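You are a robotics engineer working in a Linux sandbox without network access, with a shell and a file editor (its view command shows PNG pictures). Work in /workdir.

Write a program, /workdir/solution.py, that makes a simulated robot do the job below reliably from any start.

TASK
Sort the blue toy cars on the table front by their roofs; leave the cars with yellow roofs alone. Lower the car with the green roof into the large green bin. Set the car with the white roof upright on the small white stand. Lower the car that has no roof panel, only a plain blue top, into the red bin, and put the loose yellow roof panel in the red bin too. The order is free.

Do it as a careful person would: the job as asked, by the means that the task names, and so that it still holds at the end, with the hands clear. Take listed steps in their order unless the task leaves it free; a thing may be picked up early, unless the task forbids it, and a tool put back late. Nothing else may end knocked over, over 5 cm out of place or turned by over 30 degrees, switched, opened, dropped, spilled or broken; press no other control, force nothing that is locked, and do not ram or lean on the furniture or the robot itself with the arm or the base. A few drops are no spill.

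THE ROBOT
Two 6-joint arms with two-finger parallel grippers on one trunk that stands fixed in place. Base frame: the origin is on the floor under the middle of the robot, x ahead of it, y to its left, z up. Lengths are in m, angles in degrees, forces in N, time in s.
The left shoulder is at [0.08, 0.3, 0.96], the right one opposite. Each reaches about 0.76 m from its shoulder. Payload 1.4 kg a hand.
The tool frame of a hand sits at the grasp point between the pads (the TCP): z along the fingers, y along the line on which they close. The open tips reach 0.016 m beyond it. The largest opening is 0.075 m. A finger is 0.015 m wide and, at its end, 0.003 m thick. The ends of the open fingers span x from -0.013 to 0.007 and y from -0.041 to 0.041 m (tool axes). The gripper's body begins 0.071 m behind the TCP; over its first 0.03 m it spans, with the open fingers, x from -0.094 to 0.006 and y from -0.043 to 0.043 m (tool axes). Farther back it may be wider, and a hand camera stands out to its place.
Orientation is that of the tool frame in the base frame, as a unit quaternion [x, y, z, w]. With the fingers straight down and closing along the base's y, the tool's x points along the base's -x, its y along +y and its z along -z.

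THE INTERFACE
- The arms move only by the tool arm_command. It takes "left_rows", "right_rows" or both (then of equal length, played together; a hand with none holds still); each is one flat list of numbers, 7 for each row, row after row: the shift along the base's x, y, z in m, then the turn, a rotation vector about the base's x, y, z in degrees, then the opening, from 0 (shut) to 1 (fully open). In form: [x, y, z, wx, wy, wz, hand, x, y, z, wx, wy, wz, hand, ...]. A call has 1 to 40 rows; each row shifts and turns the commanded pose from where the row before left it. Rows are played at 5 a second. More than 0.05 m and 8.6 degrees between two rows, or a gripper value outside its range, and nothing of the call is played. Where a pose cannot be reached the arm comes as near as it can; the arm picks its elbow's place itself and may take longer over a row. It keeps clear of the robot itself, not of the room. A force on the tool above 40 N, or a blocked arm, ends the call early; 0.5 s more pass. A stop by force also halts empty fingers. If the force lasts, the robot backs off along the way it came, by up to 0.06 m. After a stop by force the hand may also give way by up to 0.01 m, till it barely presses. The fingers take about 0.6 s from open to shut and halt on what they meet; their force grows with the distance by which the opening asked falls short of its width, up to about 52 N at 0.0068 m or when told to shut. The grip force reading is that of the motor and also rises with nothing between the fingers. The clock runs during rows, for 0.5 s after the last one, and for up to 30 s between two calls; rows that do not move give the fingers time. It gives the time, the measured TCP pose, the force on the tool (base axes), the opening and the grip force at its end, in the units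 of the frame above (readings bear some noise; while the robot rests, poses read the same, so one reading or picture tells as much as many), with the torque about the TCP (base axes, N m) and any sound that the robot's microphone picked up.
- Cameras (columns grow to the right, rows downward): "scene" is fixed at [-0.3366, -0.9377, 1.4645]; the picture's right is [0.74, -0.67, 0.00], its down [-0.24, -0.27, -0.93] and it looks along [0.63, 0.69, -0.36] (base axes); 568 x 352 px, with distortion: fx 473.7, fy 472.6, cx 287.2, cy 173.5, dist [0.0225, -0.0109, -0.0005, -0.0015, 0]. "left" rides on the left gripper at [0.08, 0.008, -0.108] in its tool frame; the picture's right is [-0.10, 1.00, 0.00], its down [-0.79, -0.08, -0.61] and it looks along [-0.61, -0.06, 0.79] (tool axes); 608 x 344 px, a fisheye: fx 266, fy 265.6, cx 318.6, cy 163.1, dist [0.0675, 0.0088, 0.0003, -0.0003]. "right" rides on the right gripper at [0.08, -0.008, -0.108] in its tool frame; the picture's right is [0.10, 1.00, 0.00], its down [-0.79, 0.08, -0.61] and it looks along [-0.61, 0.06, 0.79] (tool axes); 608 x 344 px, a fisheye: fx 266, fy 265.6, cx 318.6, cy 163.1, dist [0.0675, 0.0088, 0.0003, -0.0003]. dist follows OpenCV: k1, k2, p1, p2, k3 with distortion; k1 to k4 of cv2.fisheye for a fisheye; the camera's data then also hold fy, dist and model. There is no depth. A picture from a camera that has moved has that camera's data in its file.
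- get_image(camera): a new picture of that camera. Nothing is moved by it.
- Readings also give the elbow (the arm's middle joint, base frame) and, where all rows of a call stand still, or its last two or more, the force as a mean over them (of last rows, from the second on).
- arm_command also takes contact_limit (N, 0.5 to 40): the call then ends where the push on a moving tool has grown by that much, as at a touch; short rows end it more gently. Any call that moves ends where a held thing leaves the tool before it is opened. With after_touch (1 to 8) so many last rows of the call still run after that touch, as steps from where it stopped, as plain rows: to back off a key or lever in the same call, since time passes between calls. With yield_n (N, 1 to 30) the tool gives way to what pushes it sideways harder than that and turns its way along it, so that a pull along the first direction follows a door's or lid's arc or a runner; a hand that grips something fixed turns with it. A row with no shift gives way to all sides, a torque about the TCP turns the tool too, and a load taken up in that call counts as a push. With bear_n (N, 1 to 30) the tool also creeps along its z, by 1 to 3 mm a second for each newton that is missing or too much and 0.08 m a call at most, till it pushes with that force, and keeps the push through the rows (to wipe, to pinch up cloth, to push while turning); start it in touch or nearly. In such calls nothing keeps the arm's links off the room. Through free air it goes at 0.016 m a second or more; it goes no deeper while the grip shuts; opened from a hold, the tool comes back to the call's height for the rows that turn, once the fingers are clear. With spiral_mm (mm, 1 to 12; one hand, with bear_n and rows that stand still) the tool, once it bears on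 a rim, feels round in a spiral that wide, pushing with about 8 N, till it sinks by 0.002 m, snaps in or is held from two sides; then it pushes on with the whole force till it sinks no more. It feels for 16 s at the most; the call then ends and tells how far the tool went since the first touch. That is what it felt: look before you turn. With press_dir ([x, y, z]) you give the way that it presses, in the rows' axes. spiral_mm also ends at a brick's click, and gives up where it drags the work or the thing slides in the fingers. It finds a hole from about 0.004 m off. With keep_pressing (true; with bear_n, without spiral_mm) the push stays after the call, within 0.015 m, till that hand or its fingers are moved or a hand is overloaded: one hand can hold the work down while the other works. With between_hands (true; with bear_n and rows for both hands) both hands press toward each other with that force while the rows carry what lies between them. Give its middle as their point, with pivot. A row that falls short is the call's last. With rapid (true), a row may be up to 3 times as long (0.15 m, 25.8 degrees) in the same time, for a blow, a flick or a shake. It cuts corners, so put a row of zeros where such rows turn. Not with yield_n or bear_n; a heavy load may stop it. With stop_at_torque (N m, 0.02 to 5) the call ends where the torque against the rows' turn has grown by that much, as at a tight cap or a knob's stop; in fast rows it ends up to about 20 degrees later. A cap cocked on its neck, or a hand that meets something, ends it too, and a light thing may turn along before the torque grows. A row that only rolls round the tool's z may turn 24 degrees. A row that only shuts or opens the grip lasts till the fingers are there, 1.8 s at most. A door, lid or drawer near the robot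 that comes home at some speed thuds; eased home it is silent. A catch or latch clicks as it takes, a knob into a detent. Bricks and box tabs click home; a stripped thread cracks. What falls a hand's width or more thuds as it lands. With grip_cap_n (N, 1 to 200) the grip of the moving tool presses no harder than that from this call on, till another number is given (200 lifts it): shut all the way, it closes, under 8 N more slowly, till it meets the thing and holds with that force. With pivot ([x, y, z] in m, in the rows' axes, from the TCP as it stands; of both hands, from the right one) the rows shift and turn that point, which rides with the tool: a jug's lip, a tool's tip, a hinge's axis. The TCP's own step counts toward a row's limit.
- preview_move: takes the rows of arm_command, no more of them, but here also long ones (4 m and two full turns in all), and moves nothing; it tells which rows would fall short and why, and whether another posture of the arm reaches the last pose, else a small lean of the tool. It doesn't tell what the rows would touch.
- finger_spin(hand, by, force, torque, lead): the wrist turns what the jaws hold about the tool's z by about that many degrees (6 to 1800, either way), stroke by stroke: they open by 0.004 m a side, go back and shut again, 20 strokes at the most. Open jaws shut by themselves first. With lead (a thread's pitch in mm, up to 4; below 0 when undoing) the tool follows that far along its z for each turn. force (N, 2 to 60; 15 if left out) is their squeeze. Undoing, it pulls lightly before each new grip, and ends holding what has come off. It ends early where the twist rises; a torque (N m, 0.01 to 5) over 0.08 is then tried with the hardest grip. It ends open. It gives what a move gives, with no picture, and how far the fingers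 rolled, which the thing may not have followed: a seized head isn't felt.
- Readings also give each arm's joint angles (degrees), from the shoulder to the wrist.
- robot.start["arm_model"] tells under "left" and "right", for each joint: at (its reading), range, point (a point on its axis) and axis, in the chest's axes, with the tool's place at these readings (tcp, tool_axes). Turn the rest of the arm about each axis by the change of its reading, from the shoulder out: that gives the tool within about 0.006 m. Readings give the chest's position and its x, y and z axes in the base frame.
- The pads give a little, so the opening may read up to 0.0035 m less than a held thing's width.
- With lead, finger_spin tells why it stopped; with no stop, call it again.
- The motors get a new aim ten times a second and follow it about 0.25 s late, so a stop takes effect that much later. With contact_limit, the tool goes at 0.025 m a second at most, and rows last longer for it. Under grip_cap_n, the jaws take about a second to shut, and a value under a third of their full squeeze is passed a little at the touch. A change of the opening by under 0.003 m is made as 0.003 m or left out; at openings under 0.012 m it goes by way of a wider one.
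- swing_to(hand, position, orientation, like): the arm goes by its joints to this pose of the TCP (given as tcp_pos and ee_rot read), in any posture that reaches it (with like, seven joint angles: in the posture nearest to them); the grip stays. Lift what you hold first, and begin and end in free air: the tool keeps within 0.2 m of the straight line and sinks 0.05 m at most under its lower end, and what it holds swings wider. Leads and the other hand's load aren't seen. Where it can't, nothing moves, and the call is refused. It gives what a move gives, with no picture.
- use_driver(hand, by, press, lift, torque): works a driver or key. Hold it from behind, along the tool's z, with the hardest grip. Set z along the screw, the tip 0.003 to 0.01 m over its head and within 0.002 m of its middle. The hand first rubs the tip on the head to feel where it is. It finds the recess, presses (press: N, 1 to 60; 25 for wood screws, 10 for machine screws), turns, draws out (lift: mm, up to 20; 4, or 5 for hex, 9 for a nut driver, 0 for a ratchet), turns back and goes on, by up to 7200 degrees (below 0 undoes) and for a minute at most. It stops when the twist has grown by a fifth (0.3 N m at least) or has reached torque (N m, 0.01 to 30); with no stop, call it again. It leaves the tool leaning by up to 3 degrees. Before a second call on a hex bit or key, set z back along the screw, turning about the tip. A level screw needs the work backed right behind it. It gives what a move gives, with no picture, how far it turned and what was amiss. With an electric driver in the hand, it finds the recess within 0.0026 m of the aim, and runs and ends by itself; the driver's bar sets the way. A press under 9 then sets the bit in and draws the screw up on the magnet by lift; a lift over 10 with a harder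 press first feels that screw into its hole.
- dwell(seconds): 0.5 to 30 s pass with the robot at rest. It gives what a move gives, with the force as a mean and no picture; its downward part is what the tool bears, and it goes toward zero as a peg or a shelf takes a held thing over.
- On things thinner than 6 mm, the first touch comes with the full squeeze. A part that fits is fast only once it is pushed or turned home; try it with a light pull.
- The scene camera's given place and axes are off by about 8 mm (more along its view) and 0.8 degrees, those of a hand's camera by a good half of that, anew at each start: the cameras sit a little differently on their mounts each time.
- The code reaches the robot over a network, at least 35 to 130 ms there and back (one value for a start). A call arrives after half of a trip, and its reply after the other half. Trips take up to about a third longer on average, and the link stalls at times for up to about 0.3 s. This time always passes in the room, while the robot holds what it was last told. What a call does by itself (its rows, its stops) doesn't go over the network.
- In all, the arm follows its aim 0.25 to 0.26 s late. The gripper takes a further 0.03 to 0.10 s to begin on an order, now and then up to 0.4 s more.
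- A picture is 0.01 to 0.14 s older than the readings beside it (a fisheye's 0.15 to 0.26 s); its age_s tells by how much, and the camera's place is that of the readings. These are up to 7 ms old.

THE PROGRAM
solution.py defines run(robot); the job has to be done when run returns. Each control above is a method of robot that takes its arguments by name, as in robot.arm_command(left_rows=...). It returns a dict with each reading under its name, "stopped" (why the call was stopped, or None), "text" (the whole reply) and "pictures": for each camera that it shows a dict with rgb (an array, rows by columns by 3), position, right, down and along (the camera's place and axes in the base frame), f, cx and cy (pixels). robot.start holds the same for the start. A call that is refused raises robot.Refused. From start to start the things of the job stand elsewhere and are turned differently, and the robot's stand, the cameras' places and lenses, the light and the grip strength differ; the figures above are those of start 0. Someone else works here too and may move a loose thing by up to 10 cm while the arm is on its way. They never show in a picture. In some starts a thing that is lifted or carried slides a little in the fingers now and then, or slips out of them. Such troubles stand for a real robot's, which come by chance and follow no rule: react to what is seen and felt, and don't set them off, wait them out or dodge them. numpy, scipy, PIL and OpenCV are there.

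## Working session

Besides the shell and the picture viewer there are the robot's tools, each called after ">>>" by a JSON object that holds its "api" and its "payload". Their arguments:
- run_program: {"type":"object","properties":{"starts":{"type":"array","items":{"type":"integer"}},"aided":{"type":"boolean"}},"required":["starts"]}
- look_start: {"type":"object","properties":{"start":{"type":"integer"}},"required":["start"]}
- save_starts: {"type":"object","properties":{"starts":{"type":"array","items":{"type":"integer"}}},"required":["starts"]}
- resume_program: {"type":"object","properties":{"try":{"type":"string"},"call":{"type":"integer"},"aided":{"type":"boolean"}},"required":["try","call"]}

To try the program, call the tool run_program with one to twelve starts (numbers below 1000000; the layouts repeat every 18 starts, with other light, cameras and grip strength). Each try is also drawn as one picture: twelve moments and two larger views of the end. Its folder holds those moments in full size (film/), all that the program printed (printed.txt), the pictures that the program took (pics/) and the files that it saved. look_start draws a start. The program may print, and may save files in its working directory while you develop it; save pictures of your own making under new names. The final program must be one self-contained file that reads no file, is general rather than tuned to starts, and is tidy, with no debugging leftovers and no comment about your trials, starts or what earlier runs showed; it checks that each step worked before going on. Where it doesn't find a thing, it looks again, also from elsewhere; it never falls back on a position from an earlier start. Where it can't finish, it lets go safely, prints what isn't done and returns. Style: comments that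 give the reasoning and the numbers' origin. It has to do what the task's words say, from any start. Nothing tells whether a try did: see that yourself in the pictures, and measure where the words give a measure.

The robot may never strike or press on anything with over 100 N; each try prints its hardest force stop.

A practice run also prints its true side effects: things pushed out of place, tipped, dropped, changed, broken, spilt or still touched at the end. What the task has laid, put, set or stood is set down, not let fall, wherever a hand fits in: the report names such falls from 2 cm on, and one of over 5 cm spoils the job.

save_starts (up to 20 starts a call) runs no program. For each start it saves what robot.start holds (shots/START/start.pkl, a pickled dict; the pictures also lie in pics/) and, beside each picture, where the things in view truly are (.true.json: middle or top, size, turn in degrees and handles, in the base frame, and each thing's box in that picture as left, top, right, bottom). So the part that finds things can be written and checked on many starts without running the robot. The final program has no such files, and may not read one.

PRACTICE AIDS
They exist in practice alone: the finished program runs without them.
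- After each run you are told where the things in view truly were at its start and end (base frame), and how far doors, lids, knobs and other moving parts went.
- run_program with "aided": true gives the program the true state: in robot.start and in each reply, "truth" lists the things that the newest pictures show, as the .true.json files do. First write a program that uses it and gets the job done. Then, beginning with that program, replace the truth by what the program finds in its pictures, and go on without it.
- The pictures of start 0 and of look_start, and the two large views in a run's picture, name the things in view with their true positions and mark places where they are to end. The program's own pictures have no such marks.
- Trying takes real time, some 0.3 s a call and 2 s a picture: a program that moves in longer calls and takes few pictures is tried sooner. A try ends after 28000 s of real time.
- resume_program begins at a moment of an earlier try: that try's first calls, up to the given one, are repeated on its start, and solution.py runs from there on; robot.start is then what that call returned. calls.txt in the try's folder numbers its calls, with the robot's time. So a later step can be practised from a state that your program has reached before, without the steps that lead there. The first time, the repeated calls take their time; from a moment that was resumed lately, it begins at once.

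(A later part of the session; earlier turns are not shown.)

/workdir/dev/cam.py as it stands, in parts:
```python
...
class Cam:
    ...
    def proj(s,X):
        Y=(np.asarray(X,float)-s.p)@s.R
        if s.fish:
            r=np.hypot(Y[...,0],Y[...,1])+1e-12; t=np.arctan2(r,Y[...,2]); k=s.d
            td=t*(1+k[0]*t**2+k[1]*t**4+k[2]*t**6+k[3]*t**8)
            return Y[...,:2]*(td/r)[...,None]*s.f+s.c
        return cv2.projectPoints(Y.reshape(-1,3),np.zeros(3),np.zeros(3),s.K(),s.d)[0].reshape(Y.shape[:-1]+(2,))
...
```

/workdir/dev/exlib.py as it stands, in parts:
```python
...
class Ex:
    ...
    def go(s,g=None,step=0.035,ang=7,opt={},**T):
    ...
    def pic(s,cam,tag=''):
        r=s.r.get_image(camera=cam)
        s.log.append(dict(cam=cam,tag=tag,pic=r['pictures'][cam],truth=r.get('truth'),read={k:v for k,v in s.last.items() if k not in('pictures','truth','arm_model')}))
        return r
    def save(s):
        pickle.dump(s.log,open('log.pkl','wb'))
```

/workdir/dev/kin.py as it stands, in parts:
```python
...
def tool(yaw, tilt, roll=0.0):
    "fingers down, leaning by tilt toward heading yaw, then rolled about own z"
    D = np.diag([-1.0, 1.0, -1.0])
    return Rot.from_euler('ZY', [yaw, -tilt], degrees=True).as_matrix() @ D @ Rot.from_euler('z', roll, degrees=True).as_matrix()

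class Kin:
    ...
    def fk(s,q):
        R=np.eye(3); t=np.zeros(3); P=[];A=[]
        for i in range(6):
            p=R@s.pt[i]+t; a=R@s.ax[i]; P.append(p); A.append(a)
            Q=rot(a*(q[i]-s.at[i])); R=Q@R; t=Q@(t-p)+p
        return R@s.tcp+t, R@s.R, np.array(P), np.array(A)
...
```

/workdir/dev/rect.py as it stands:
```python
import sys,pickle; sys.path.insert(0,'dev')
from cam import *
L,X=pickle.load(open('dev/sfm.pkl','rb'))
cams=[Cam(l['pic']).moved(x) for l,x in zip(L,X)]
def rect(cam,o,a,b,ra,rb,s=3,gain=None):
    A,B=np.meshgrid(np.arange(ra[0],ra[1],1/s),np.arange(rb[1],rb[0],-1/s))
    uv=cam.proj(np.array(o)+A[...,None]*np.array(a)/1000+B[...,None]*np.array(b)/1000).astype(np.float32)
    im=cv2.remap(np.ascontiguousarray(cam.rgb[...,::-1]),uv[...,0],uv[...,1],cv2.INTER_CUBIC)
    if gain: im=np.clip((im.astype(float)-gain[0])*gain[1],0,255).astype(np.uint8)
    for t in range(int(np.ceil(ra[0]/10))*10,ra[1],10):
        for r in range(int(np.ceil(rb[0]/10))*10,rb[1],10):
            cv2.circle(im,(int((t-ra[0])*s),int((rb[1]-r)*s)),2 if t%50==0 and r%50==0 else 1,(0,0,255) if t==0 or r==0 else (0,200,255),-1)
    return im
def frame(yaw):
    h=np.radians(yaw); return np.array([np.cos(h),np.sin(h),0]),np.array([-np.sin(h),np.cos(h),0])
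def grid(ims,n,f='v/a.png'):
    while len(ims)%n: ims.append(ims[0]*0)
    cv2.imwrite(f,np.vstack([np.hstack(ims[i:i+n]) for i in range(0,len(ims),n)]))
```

View /workdir/v/a.png

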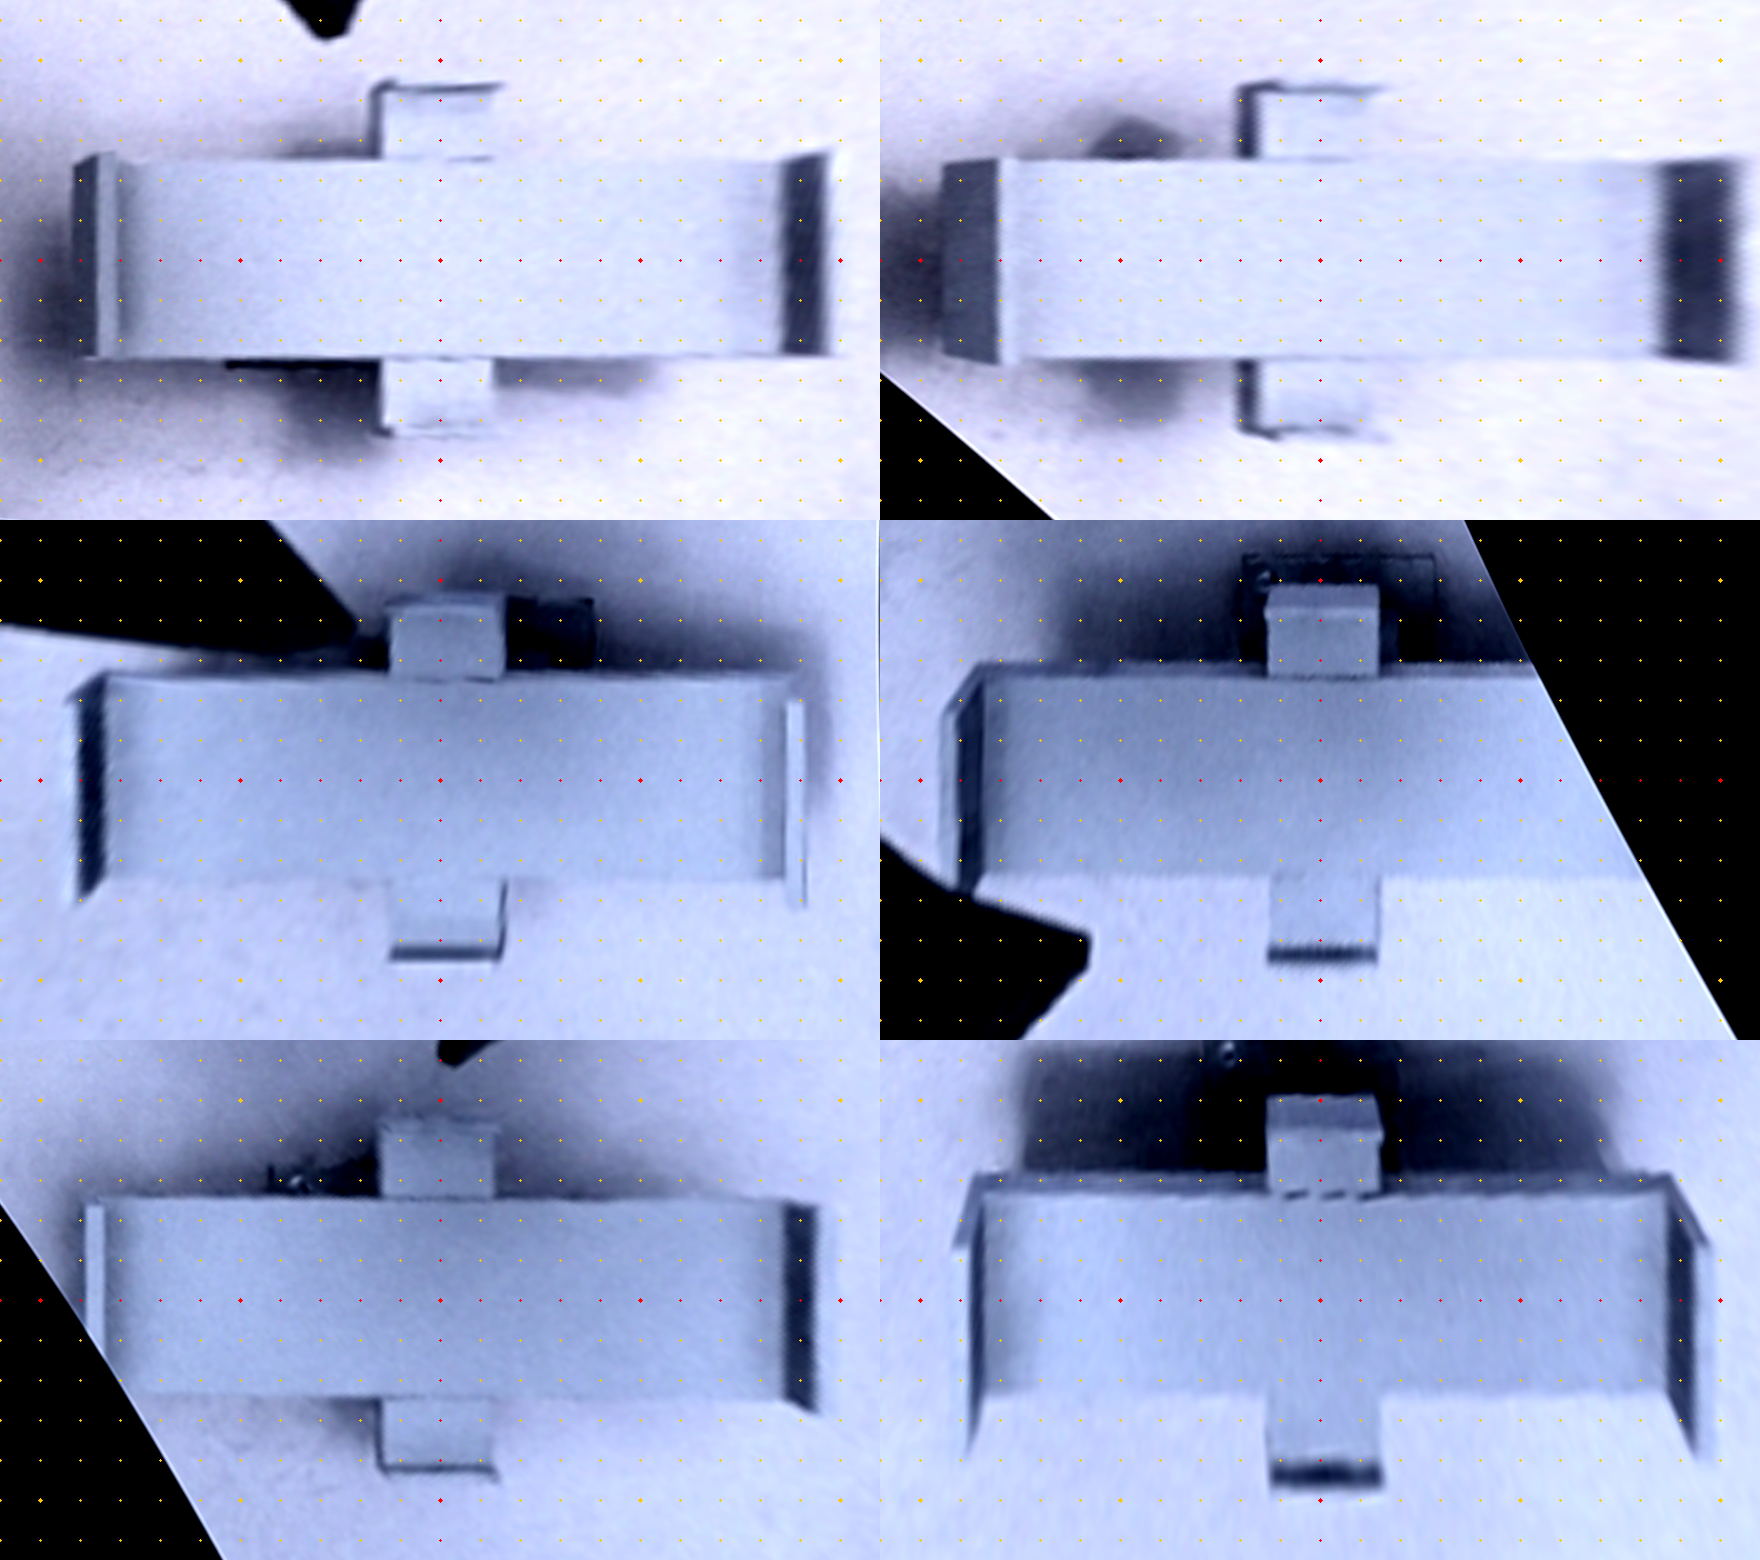

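```bash
cd /workdir; cat > dev/carve.py <<'E'
import sys; sys.path.insert(0,'dev')
from rect import *
cars=[(0.475,-0.42,180),(0.475,-0.095,180),(0.4695,0.1615,-133.3)]
U,V,Z=np.meshgrid(np.arange(-90,91,1.),np.arange(0,47,1.),np.arange(0,71,1.),indexing='ij')
bad=np.zeros(U.shape); tot=np.zeros(U.shape)
for ci,(x,y,h) in enumerate(cars):
    u,v=frame(h)
    for i,c in enumerate(cams):
        if np.linalg.norm(c.p-[x,y,0.88])>0.36 or i in (25,29,30,31,32,43,44,47,48,38): continue
        f=c.rgb.astype(np.float32); tab=((f.min(2)>0.66*f.max(2))&(f.min(2)>75)).astype(np.float32)
        tab=cv2.morphologyEx(tab,cv2.MORPH_OPEN,np.ones((5,5)))
        if ci==0:
            m=np.zeros(tab.shape,np.uint8); R=np.array([[x,y,0.85]+(a*u+b*v)/1000+[0,0,z] for a in(-42,8) for b in (-31,31) for z in (.052,.066)])
            cv2.fillConvexPoly(m,cv2.convexHull(np.int32(c.proj(R))),1); tab[m>0]=0
        for sg in (1,-1):
            P=np.array([x,y,0.85])+(U[...,None]*u+sg*V[...,None]*v+Z[...,None]*np.array([0,0,1]))/1000
            uv=c.proj(P).astype(np.float32).reshape(181,-1,2)
            bad+=cv2.remap(tab,uv[...,0],uv[...,1],cv2.INTER_LINEAR).reshape(U.shape)
np.save('dev/carve.npy',bad)
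occ=bad<2.5
print('half width by u (cols) and z (rows)')
us=list(range(-84,85,6)); print('   ',' '.join('%3d'%a for a in us))
for z in range(68,2,-3): print('%3d'%z,' '.join('%3d'%(np.where(occ[a+90,:,z])[0].max() if occ[a+90,:,z].any() else -0) for a in us))
ims=[]
for ci,i,pl in [(2,54,1),(2,52,1),(2,39,1),(1,39,1),(1,54,1),(1,28,1)]:
    x,y,h=cars[ci]; u,v=frame(h); sg=np.sign((cams[i].p-[x,y,0])@v)
    ims.append(rect(cams[i],np.array([x,y,0.85])+sg*v*0.038,u,[0,0,1],(-100,100),(-5,95),4))
for ci,i,z in [(0,8,.914),(2,35,.911),(2,39,.911),(1,17,.885)]:
    x,y,h=cars[ci]; u,v=frame(h)
    ims.append(rect(cams[i],np.array([x,y,z]),u,v,(-100,100),(-50,50),4))
grid(ims,2)
E
python3 dev/carve.py
```

```text
half width by u (cols) and z (rows)
    -84 -78 -72 -66 -60 -54 -48 -42 -36 -30 -24 -18 -12  -6   0   6  12  18  24  30  36  42  48  54  60  66  72  78  84
 68   0   0   0   0   0   0   0   0  17  19  19  19  18  19  19  17  15   4   2   1   7   2   3   0   0   0   0   0   0
 65   0   0   0   0   0   0   0  16  22  22  22  22  22  22  22  21  19  11   7   6   7   7   6   3   2   0   0   0   0
 62   0   0   0   0   0   2  11  21  25  25  25  25  25  25  25  24  20  14  10  10  10  11   9   8   3   0   0   0   0
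 59   0   0   0   0   0  13  22  25  28  28  28  27  27  28  28  27  23  19  14  14  15  14  15  12   8   0   0   0   0
 56   0   0   0   0  12  24  25  28  30  30  30  30  30  30  29  29  26  23  19  18  18  18  19  17  11   5   0   0   0
 53   0   0   0   7  25  28  28  31  32  32  32  31  31  31  31  31  29  26  23  22  22  22  23  22  19  12   0   0   0
 50   0   0   0  25  31  31  32  33  34  34  34  33  33  33  32  32  31  29  27  26  26  27  27  26  23   0   0   0   0
 47   0   0  25  32  33  34  35  35  36  36  35  35  34  34  34  34  33  32  30  30  31  31  30  30  27  23   0   0   0
 44   0   6  32  35  36  37  37  37  37  37  37  36  35  35  36  35  35  34  34  34  34  35  34  33  32  27   4   0   0
 41   0  27  35  38  38  39  39  39  39  38  38  38  37  37  37  36  36  36  36  37  37  38  37  36  35  32  23   0   0
 38   0  30  37  39  40  40  40  40  40  39  39  39  38  37  38  38  38  38  38  39  39  39  39  38  37  35  30   0   0
 35   0  32  38  40  41  41  41  41  40  40  40  39  38  38  38  38  39  39  39  40  40  40  41  40  39  38  34  15   0
 32   0  33  38  40  41  42  42  41  41  40  40  40  39  39  39  39  39  39  40  40  41  41  42  41  40  39  37  25   0
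 29   0  33  38  40  42  42  42  42  41  41  41  40  39  38  38  39  40  40  40  41  41  42  42  42  41  40  38  29   0
 26  15  34  38  40  42  41  42  42  42  41  40  40  39  37  37  38  40  40  40  41  42  42  42  42  42  40  38  31   0
 23  15  34  38  41  41  41  42  42  42  41  41  40  38  37  37  38  39  40  40  41  42  42  42  41  42  40  38  31   0
 20  16  34  38  41  41  41  42  42  42  41  40  39  37  36  36  38  39  39  40  40  43  41  42  41  42  40  38  31   0
 17  12  33  38  41  40  41  42  42  42  40  40  39  37  35  36  37  39  39  39  40  42  41  42  41  42  39  37  31   0
 14  13  33  38  40  40  41  42  42  42  40  39  37  35  34  35  35  38  39  39  39  42  41  41  41  42  39  37  30   0
 11  13  33  38  40  40  41  41  41  41  39  38  37  35  34  35  35  38  38  38  39  41  41  41  41  41  38  35  29   0
  8  12  31  37  40  39  41  40  42  40  39  38  36  35  34  34  34  38  38  38  39  40  40  41  40  41  38  34  26   0
  5  11  31  37  39  39  41  40  41  39  38  37  35  34  33  33  34  37  37  38  38  40  40  41  40  41  37  32  25   0
```

View /workdir/v/a.png

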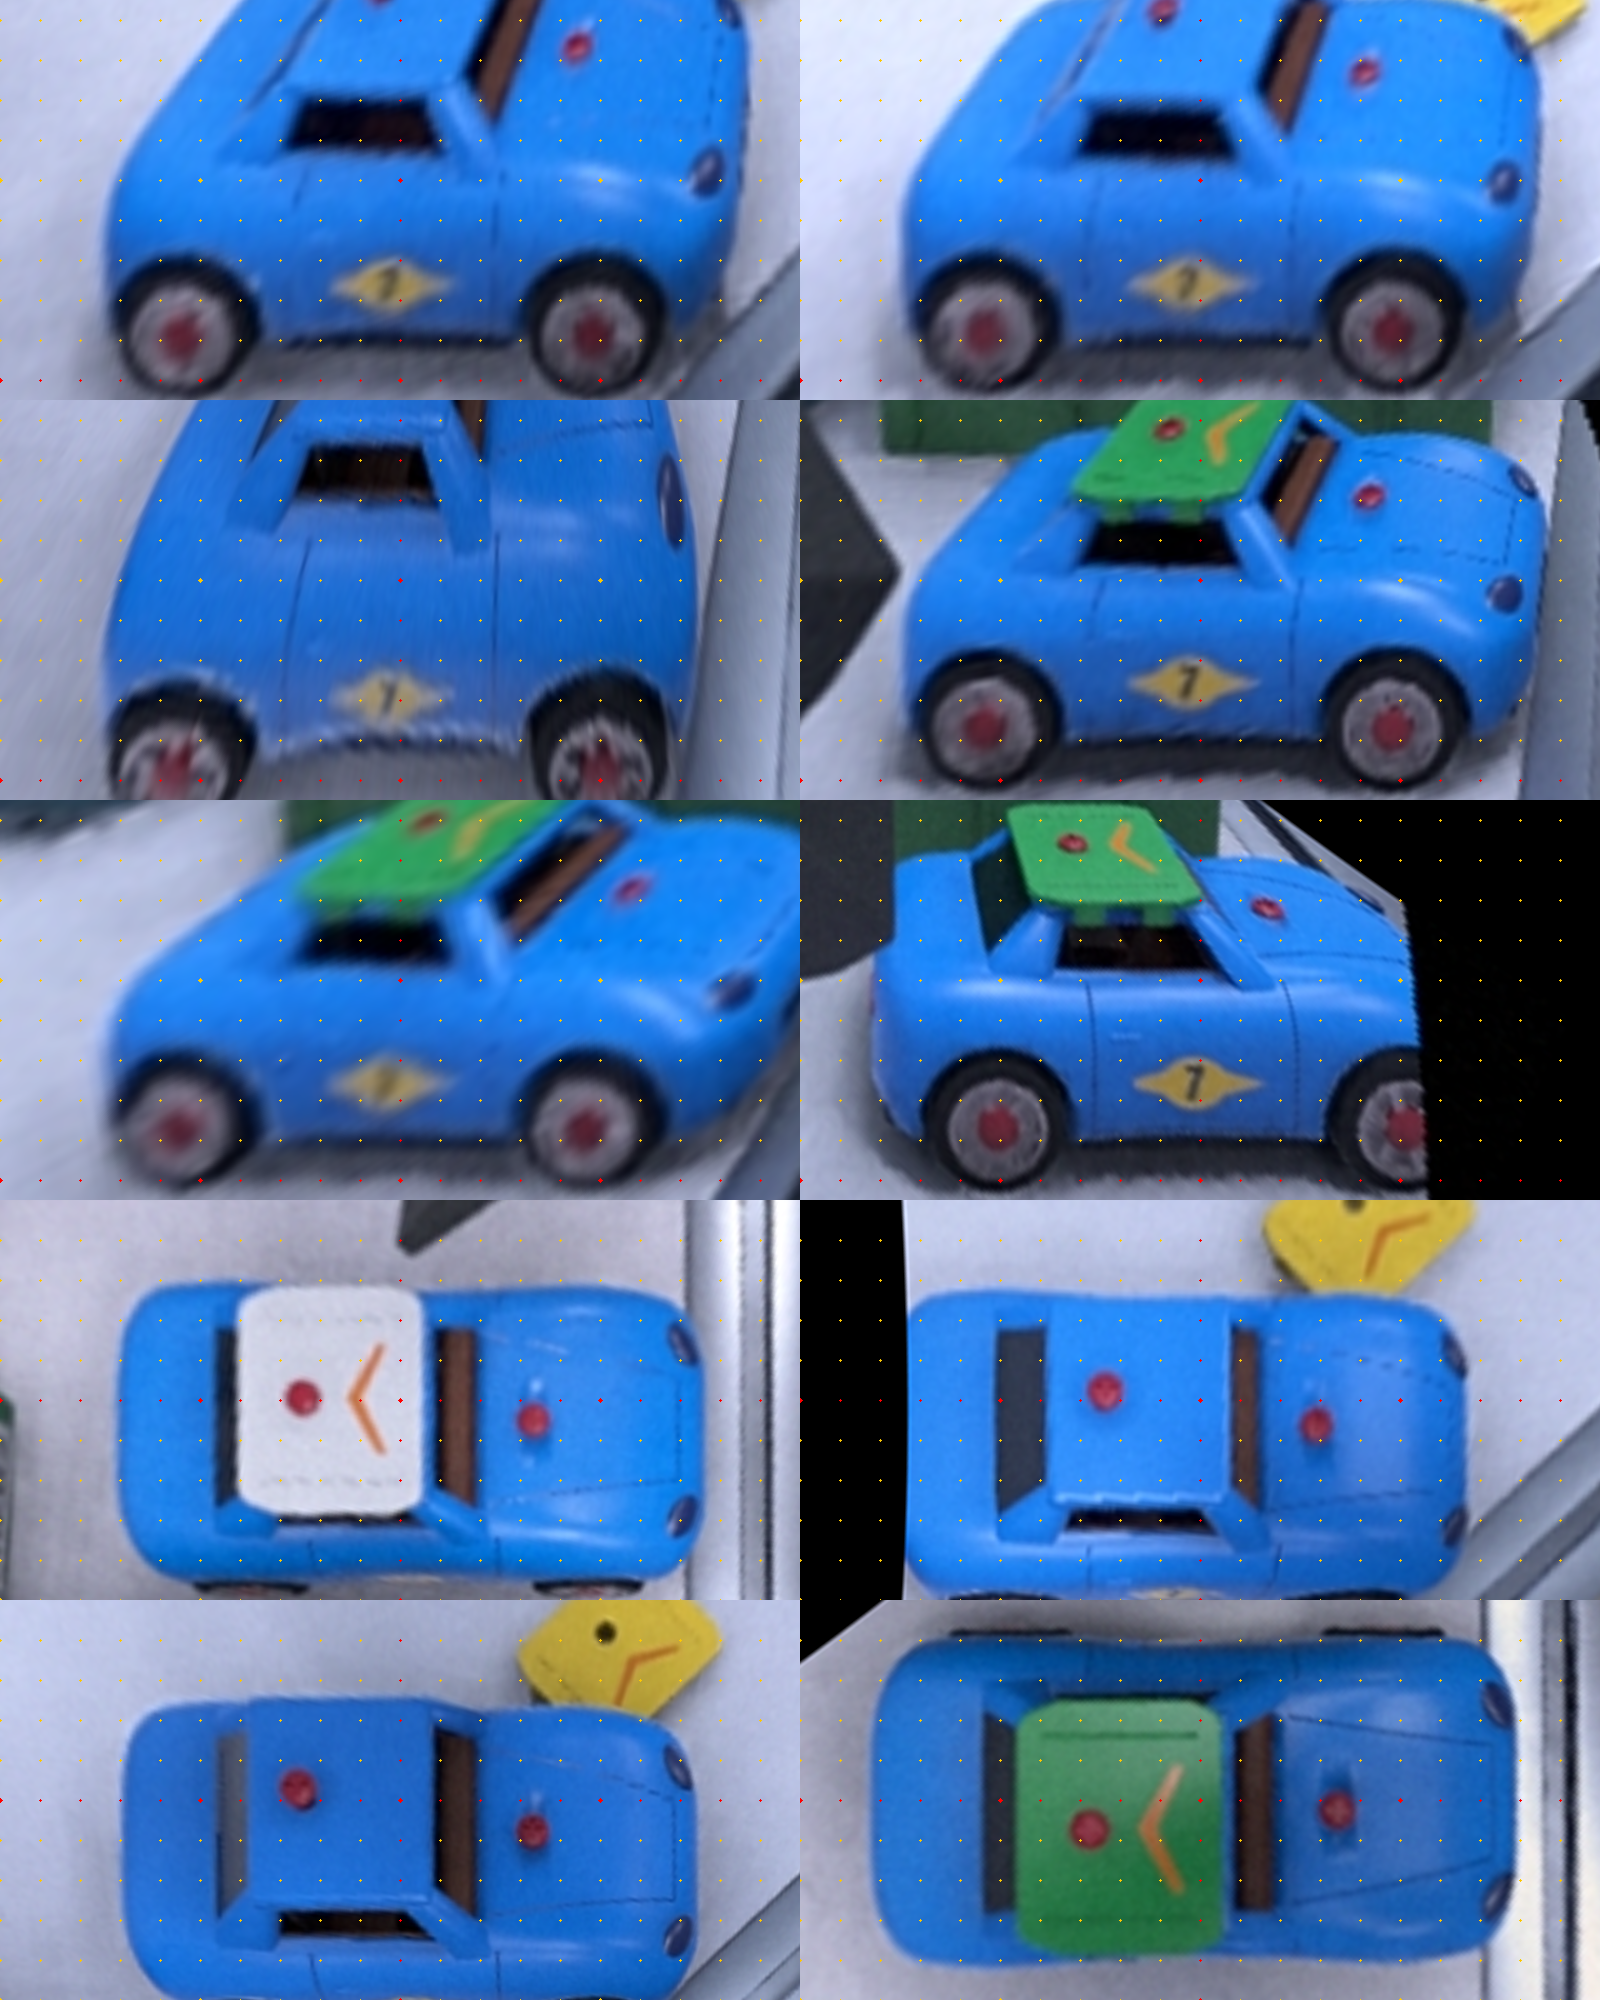

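```bash
cd /workdir; python3 -c "
import sys; sys.path.insert(0,'dev')
from rect import *
ims=[]
u,v=frame(120); o=np.array([0.512,0.415,0.85])
for i in [52,54]:
    sg=np.sign((cams[i].p-o)@v); ims.append(rect(cams[i],o+sg*v*0.073,u,[0,0,1],(-140,140),(-10,170),3,(0,1.5)))
for i in [43,45]:
    ims.append(rect(cams[i],o+[0,0,.125],u,v,(-140,140),(-90,90),3,(0,1.5)))
u,v=frame(180); o=np.array([0.534,-0.26,0.85])
ims.append(rect(cams[14],o+[0,0,.125],u,v,(-140,140),(-90,90),3,(0,1.8)))
ims.append(rect(cams[14],o+[0,0,.005],u,v,(-140,140),(-90,90),3,(0,1.8)))
ims.append(rect(cams[13],o+[0,0,.065],u,v,(-140,140),(-90,90),3,(0,1.8)))
o=np.array([0.505,-0.25,0.85])
ims.append(rect(cams[53],o+u*0.115,v,[0,0,1],(-140,140),(-10,170),3,(0,1.8)))
grid(ims,2)
"; python3 -c "
import cv2,numpy as np,pickle
ims=[]
for s,b in [(3,(300,0,450,150)),(10,(230,0,430,220)),(14,(270,50,390,210)),(15,(80,70,240,260)),(4,(0,20,180,250)),(7,(270,20,390,160))]:
    a=pickle.load(open(f'/workdir/shots/{s}/start.pkl','rb'))['pictures']['scene']['rgb'][b[1]:b[3],b[0]:b[2],::-1]
    a=(255*(a/255.)**0.55).astype(np.uint8); k=560/a.shape[0]
    ims.append(cv2.resize(a,(int(a.shape[1]*k),560),interpolation=cv2.INTER_CUBIC))
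r=[np.hstack(ims[:3]),np.hstack(ims[3:])]; w=max(x.shape[1] for x in r)
cv2.imwrite('/workdir/v/b.png',np.vstack([np.pad(x,((0,0),(0,w-x.shape[1]),(0,0))) for x in r]))
"
```

```text
(no output)
```

View /workdir/v/a.png

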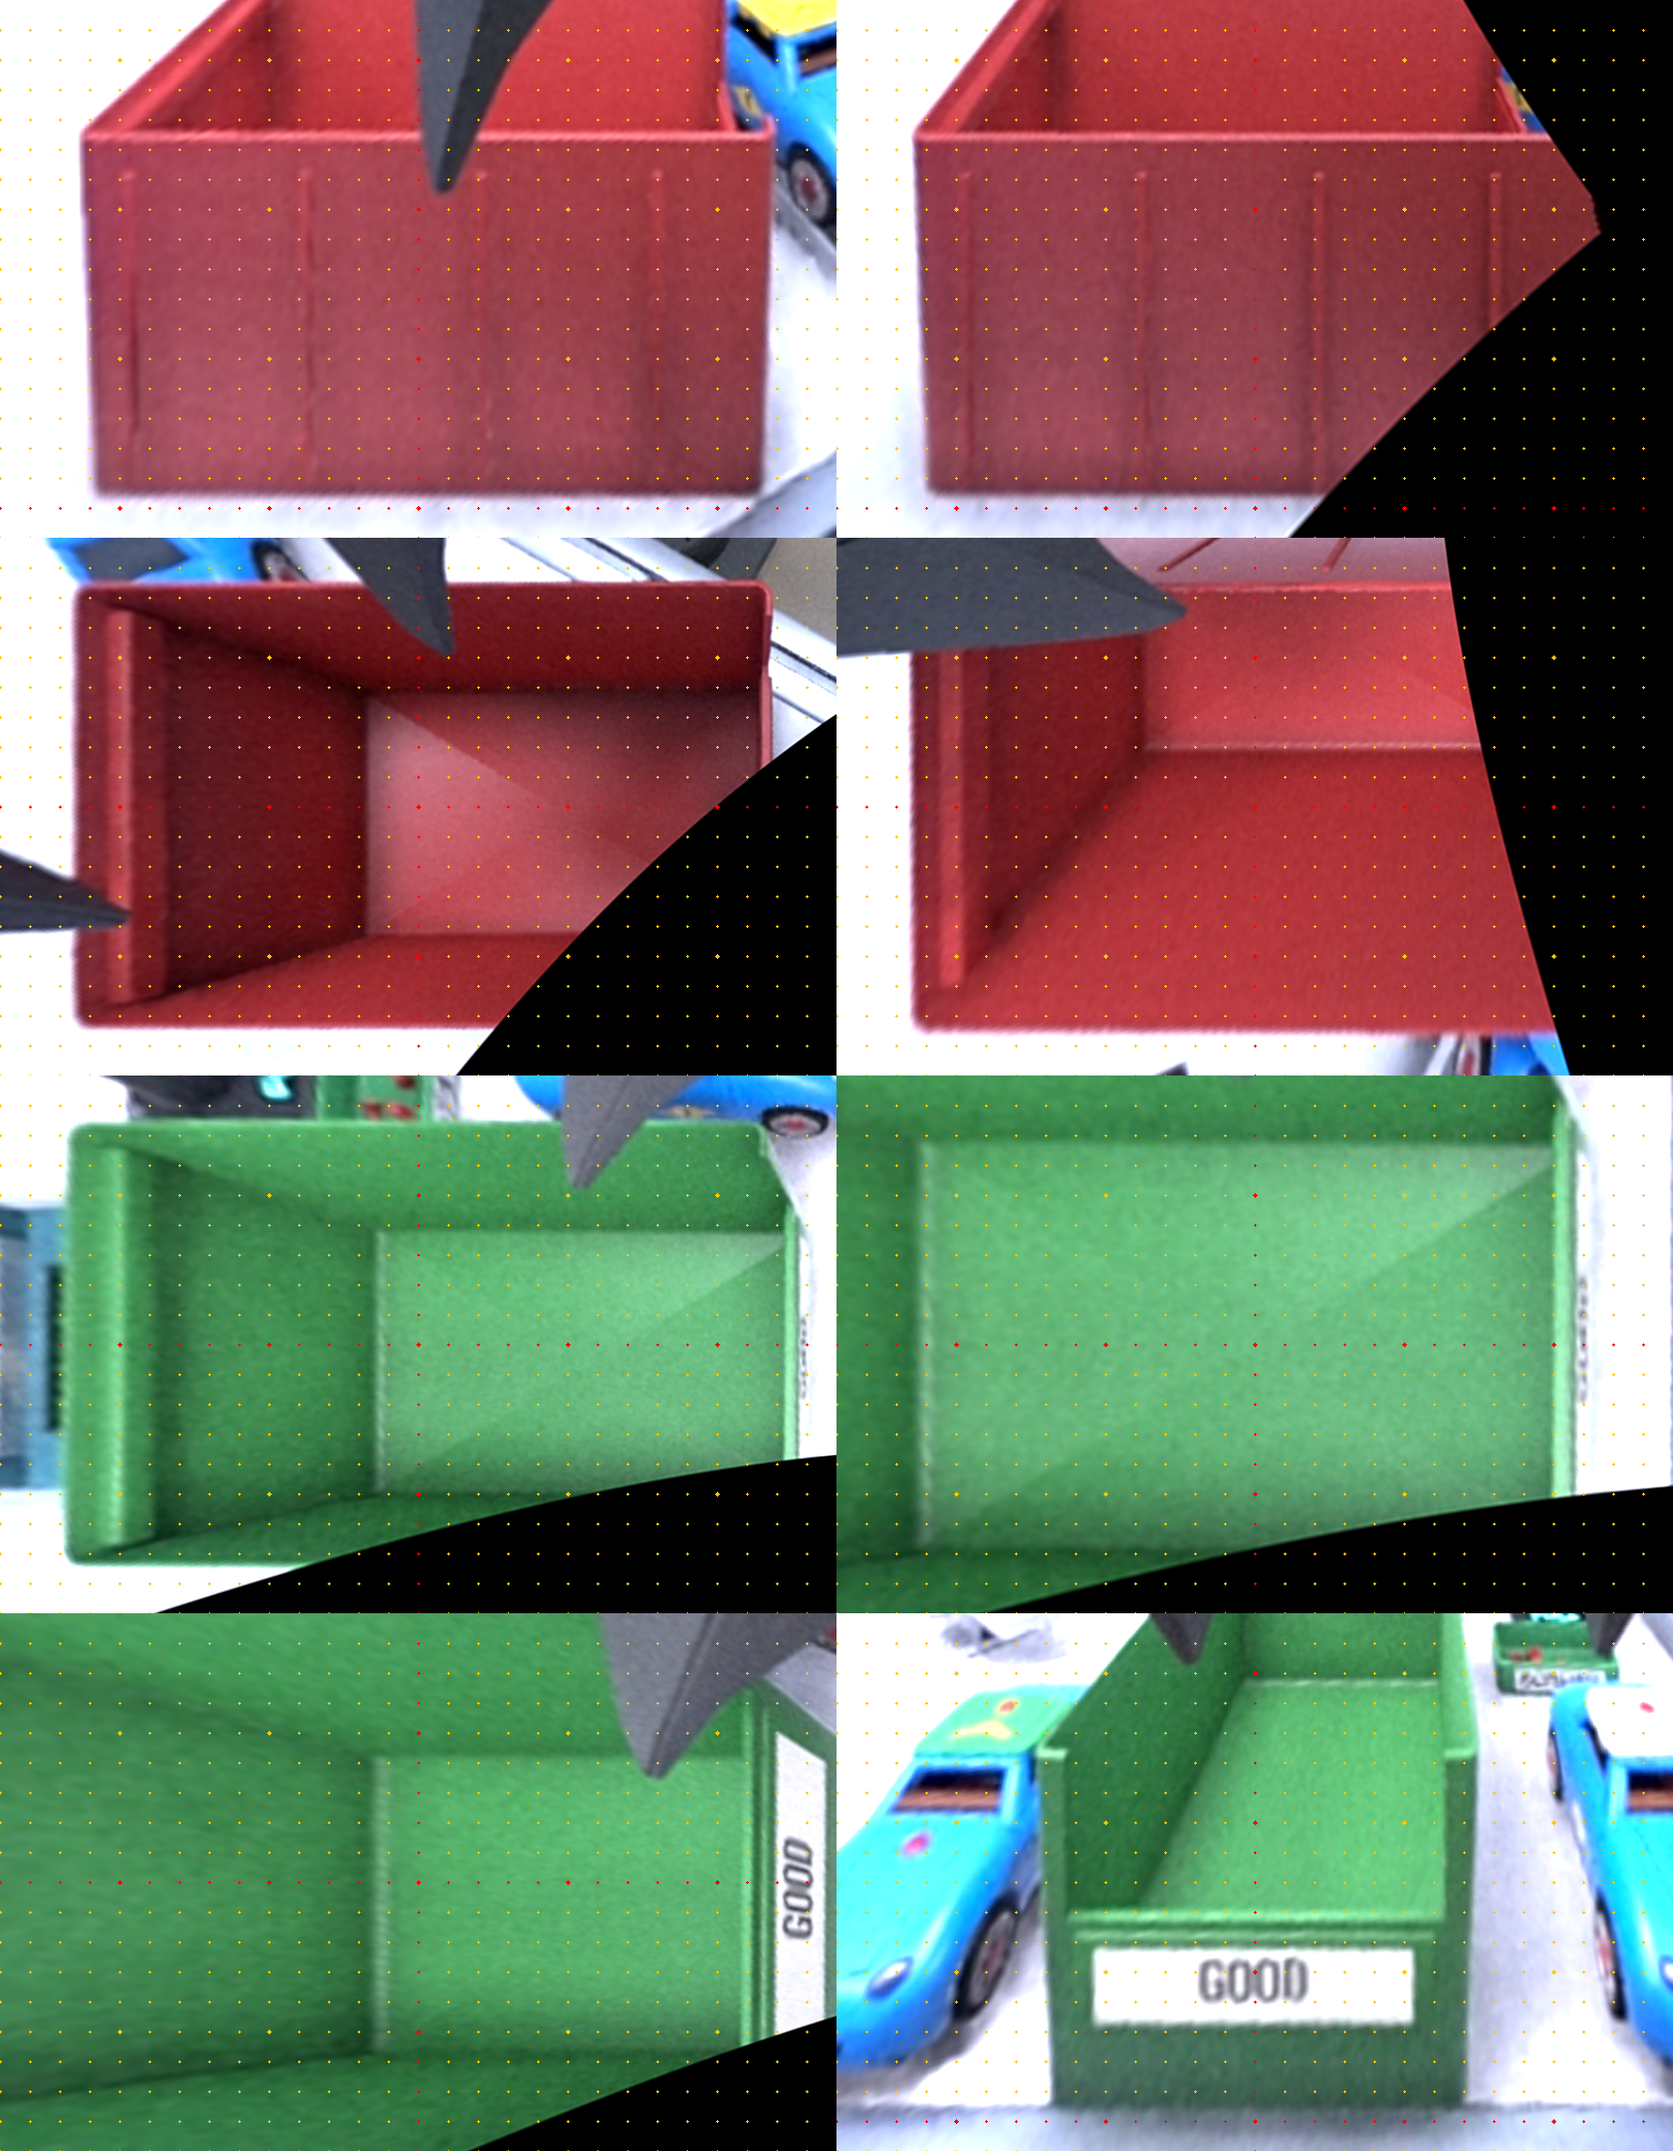

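View /workdir/v/b.png

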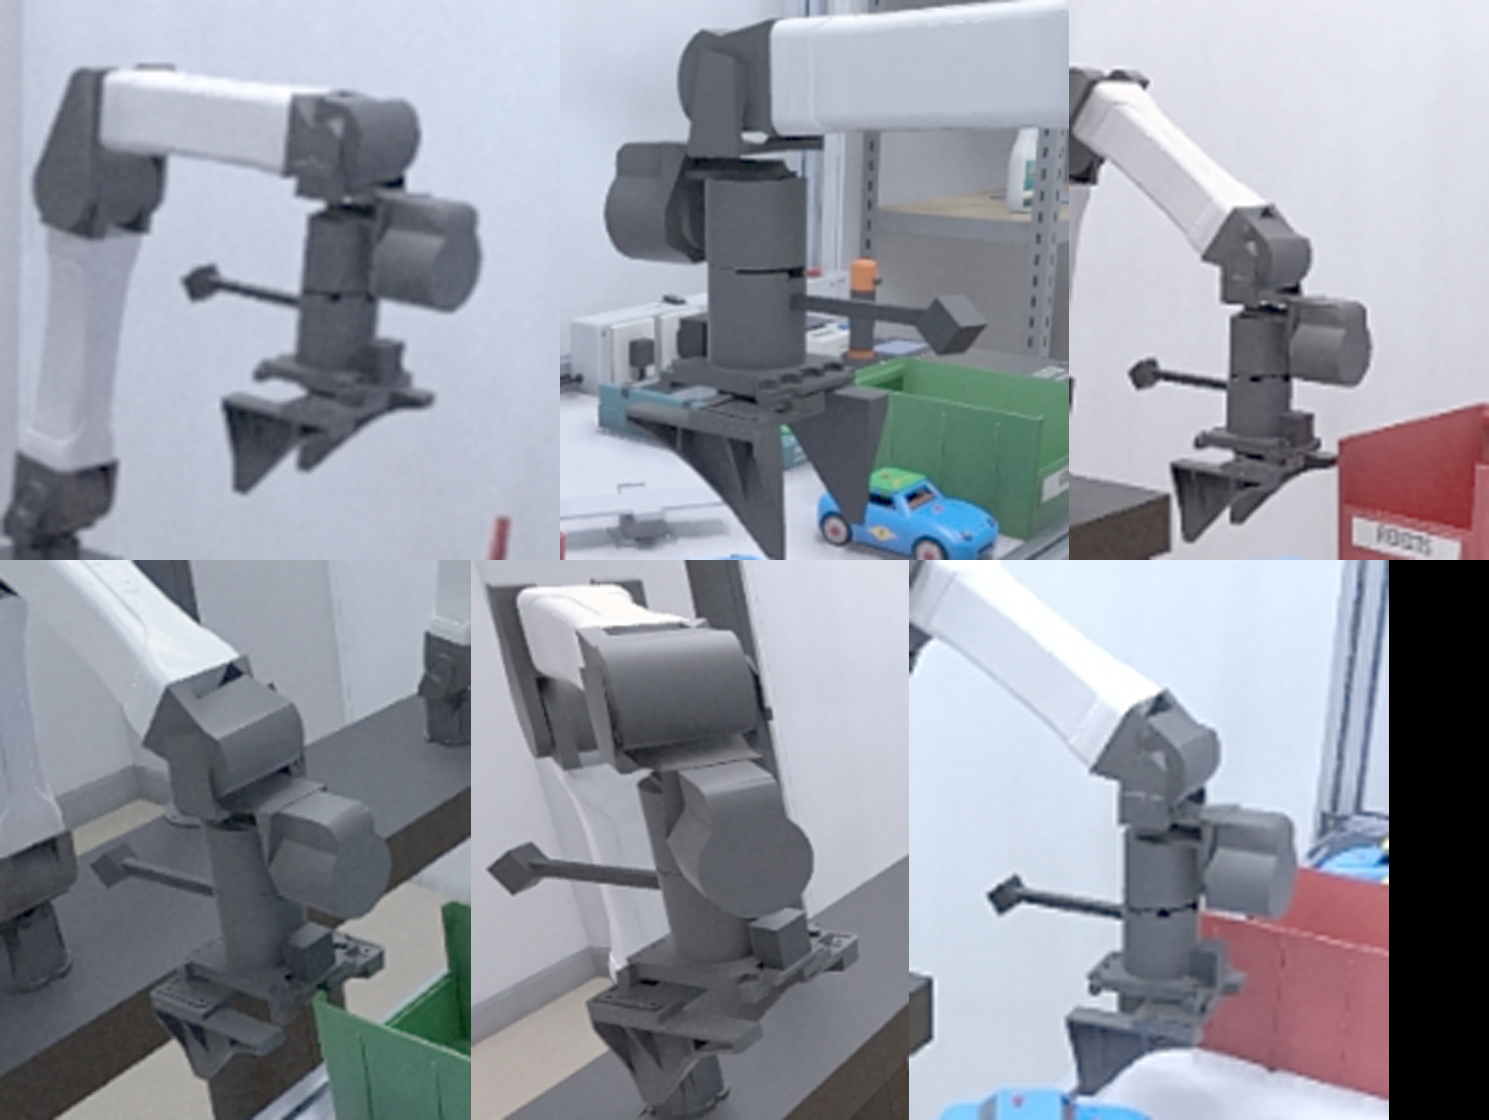

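```bash
cd /workdir; cat > dev/e3.py <<'E'
def run(robot):
    e=Ex(robot); A=np.array
    e.go(**{h:(e.cmd[h][0]*[1,1,0]+[0,0,1.03],tool(0,12)) for h in e.cmd})
    e.go(left=(A([0.3,0.3,1.08]),tool(0,30)),right=(A([0.3,-0.3,1.08]),tool(0,30)))
    Rr=tool(62,62,0)
    e.go(right=(A([0.27,-0.10,0.99]),Rr),g=0)
    for roll in [-100,-55,-10,35,80,110]:
        R=tool(-35,0,roll)
        e.go(left=(A([0.31,0.09,0.91])+R@[0.044,0,0],R),g=1); e.pic('right','grip')
    e.go(left=e.cmd['left'],g=0); e.pic('right','grip'); e.pic('left')
    e.go(left=e.cmd['left'],g=0.75); e.pic('right','grip'); e.pic('left')
    e.go(left=e.cmd['left'],g=1); e.pic('left')
    e.save()
E
cat dev/kin.py dev/exlib.py dev/e3.py > solution.py
```

```text
(no output)
```

>>> {"api": "run_program", "payload": {"starts": [3]}}

```text
start 3: the program ran to its end; ended at 25 s after 23 calls; force stops 0; side effects: none; picture: runs/006_start3/film.png
truly, at the start (base frame, m): toy car middle [0.475, -0.095, 0.885], turned -90.0 degrees; good parts bin middle [0.505, -0.25, 0.912], turned -90.0 degrees; toy car middle [0.475, -0.42, 0.885], turned -90.0 degrees; car stand top [0.687, 0.042, 0.888], turned -35.0 degrees; toy car middle [0.47, 0.161, 0.885], turned -43.0 degrees; reject bin middle [0.512, 0.415, 0.912], turned -150.0 degrees; car roof middle [0.488, 0.06, 0.853], turned -90.0 degrees; front right wheel middle [0.41, 0.151, 0.867], turned to 0.3 degrees (shut 0.0, open 360.0); rear right wheel middle [0.478, 0.223, 0.867], turned to 0.3 degrees (shut 0.0, open 360.0); front left wheel middle [0.426, -0.457, 0.867], turned to 0.0 degrees (shut 0.0, open 360.0); car roof middle [0.492, -0.42, 0.911], turned -90.0 degrees; front left wheel middle [0.463, 0.1,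 0.867], turned to 0.3 degrees (shut 0.0, open 360.0); rear left wheel middle [0.532, 0.173, 0.867], turned to 0.3 degrees (shut 0.0, open 360.0); rear left wheel middle [0.526, -0.457, 0.867], turned to 0.0 degrees (shut 0.0, open 360.0); front left wheel middle [0.473, 0.575, 0.878], turned to 0.1 degrees (shut 0.0, open 360.0); car roof middle [0.532, 0.611, 0.933], turned -90.0 degrees
truly, at the end (base frame, m): toy car middle [0.475, -0.095, 0.885], turned -90.0 degrees; good parts bin middle [0.505, -0.25, 0.912], turned -90.0 degrees; toy car middle [0.475, -0.42, 0.885], turned -90.0 degrees; car stand top [0.687, 0.042, 0.888], turned -35.0 degrees; toy car middle [0.47, 0.161, 0.885], turned -43.0 degrees; reject bin middle [0.512, 0.415, 0.912], turned -150.0 degrees; car roof middle [0.488, 0.06, 0.853], turned -90.0 degrees; front right wheel middle [0.41, 0.151, 0.867], turned to 0.3 degrees (shut 0.0, open 360.0); bonnet screw middle [0.447, 0.137, 0.893], turned -43.0 degrees; front left wheel middle [0.463, 0.1, 0.867], turned to 0.3 degrees (shut 0.0, open 360.0); rear right wheel middle [0.478, 0.223, 0.867], turned to 0.3 degrees (shut 0.0, open 360.0); rear left wheel middle [0.532, 0.173, 0.867], turned to 0.3 degrees (shut 0.0, open 360.0); bonnet screw middle [0.442, -0.095, 0.893], turned -90.0 degrees; front left wheel middle [0.426, -0.132, 0.867], turned to 0.0 degrees (shut 0.0, open 360.0); front right wheel middle [0.426, -0.058, 0.867], turned to 0.0 degrees (shut 0.0, open 360.0); car roof middle [0.492, -0.095, 0.911], turned -90.0 degrees
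truly, parts that move: front right wheel turns from 0 (shut) to 360 (open) degrees: 0.3 at the start, 0.3 to 0.3 on the way, 0.3 at the end; rear right wheel turns from 0 (shut) to 360 (open) degrees: 0.3 at the start, 0.3 to 0.3 on the way, 0.3 at the end; front left wheel turns from 0 (shut) to 360 (open) degrees: 0 at the start, 0 to 0 on the way, 0 at the end; front left wheel turns from 0 (shut) to 360 (open) degrees: 0.3 at the start, 0.3 to 0.3 on the way, 0.3 at the end; rear left wheel turns from 0 (shut) to 360 (open) degrees: 0.3 at the start, 0.3 to 0.3 on the way, 0.3 at the end; rear left wheel turns from 0 (shut) to 360 (open) degrees: 0 at the start, 0 to 0 on the way, 0 at the end; front left wheel turns from 0 (shut) to 360 (open) degrees: 0.1 at the start, 0.1 to 0.1 on the way, 0.1 at the end; front right wheel turns from 0 (shut) to 360 (open) degrees: 0.3 at the start, 0.3 to 0.3 on the way, 0.3 at the end
left t 1.2 p [0.3078 0.2997 1.0302] err [ 0.2 -0.3  0.2] [ 0.2398  0.1799 -0.09  ] F [3.1, -0.5, 2.0] w 0.075 None []
right t 1.2 p [ 0.2373 -0.4617  1.0309] err [-0.5 -0.1  0.9] [-0.1259  0.4078  0.102 ] F [2.7, -0.8, 1.9] w 0.075 None []
left t 3.2 p [0.2994 0.2985 1.0795] err [-0.6 -1.5 -0.5] [-0.0217  0.4546 -0.3617] F [0.8, -0.7, -0.2] w 0.075 None []
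right t 3.2 p [ 0.2981 -0.2989  1.0744] err [-1.9  1.1 -5.6] [0.243  1.1775 0.4208] F [-0.4, 0.1, -1.4] w 0.075 None []
right t 6.0 p [ 0.2726 -0.0998  0.992 ] err [2.6 0.2 2. ] [-0.0907 -0.0735 -0.6186] F [0.7, -0.6, -0.7] w 0.0 None []
left t 8.9 p [0.288  0.0556 0.9072] err [-3.4048  5.4775 -2.8   ] [0.2548 0.0265 0.0918] F [-2.7, 3.4, -0.3] w 0.075 None []
left t 11.2 p [0.2681 0.0759 0.9089] err [-0.5535  0.9489 -1.1   ] [0.1128 0.0199 0.7326] F [-2.2, 1.4, -0.8] w 0.075 None []
left t 13.5 p [0.2706 0.1084 0.9089] err [ 0.4775 -0.1952 -1.1   ] [ 0.1119 -0.0248  0.2903] F [0.4, 0.4, 0.2] w 0.075 None []
left t 15.8 p [0.2953 0.1312 0.9086] err [ 0.3489 -0.1465 -1.4   ] [ 0.0939 -0.0657  0.2038] F [2.4, -2.0, 0.7] w 0.075 None []
left t 18.1 p [0.3278 0.129  0.9089] err [-0.7952 -0.8775 -1.1   ] [0.2549 0.0265 0.2501] F [1.9, -0.9, 0.4] w 0.075 None []
left t 20.0 p [0.3444 0.1157 0.9082] err [-1.6427  0.4626 -1.8   ] [0.4373 0.1379 0.1662] F [3.1, -3.2, 0.1] w 0.075 None []
left t 21.6 p [0.3446 0.1159 0.9082] err [-1.4427  0.6626 -1.8   ] [ 0.4371  0.1378 -0.0869] F [2.6, -1.6, 0.1] w 0.0 None []
left t 23.2 p [0.3445 0.116  0.9081] err [-1.5427  0.7626 -1.9   ] [ 0.4371  0.1378 -0.0869] F [2.1, -2.5, -0.8] w 0.0559 None []
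left t 24.6 p [0.3444 0.1159 0.9082] err [-1.6427  0.6626 -1.8   ] [ 0.4371  0.1378 -0.0869] F [2.1, -2.1, 0.4] w 0.0749 None []
```

```bash
cd /workdir; cat > dev/gov.py <<'E'
import sys; sys.path.insert(0,'dev')
from rect import *; from kin import *
G=pickle.load(open('runs/006_start3/log.pkl','rb'))
st=pickle.load(open('shots/3/start.pkl','rb'))
offs={'right':[0.5,-1.2,1.6,-1.6,1.6,-0.1],'left':[-0.3,1.8,-2.8,4.1,1.4,3.2]}
def true(h,d):
    K=Kin(st['arm_model'][h],np.array([0,0,0.96])); q=np.radians(np.array(d[h+'_joint angles'])[[0,1,3,4,5,6]])
    return K.fk(q)[:2],K.fk(q+np.radians(offs[h]))[:2]
ims=[]
for i in range(8):
    l=G[i] if i<7 else G[8]; (p0,R0),(p1,R1)=true('right',l['read']); c=Cam(l['pic'])
    t=R0.T@(c.p-p0)+np.array([-2.4,1.1,0.1])*0.003; c.R=R1@Rot.from_rotvec(np.array([-.2,-2.2,-.2])*0.006).as_matrix()@R0.T@c.R; c.p=p1+R1@t
    p,R=true('left',l['read'])[1]
    v=R.T@(c.p-p-R@[-0.044,0,0]); print(i,v.round(3))
    c.rgb=(255*(c.rgb/255.)**0.5).astype(np.uint8)
    if abs(v[0])>abs(v[1]): ims.append(rect(c,p+R@[-0.02,0,0],R[:,1],-R[:,2],(-120,120),(-30,200),2))
    else: ims.append(rect(c,p,R[:,0],-R[:,2],(-130,110),(-30,200),2))
grid(ims,4)
E
python3 dev/gov.py
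```

```text
0 [ 0.326 -0.027 -0.079]
1 [ 0.216 -0.243 -0.077]
2 [-0.02  -0.323 -0.077]
3 [-0.243 -0.214 -0.077]
4 [-0.322  0.02  -0.077]
5 [-0.269  0.18  -0.078]
6 [-0.268  0.182 -0.078]
7 [-0.268  0.182 -0.079]
```

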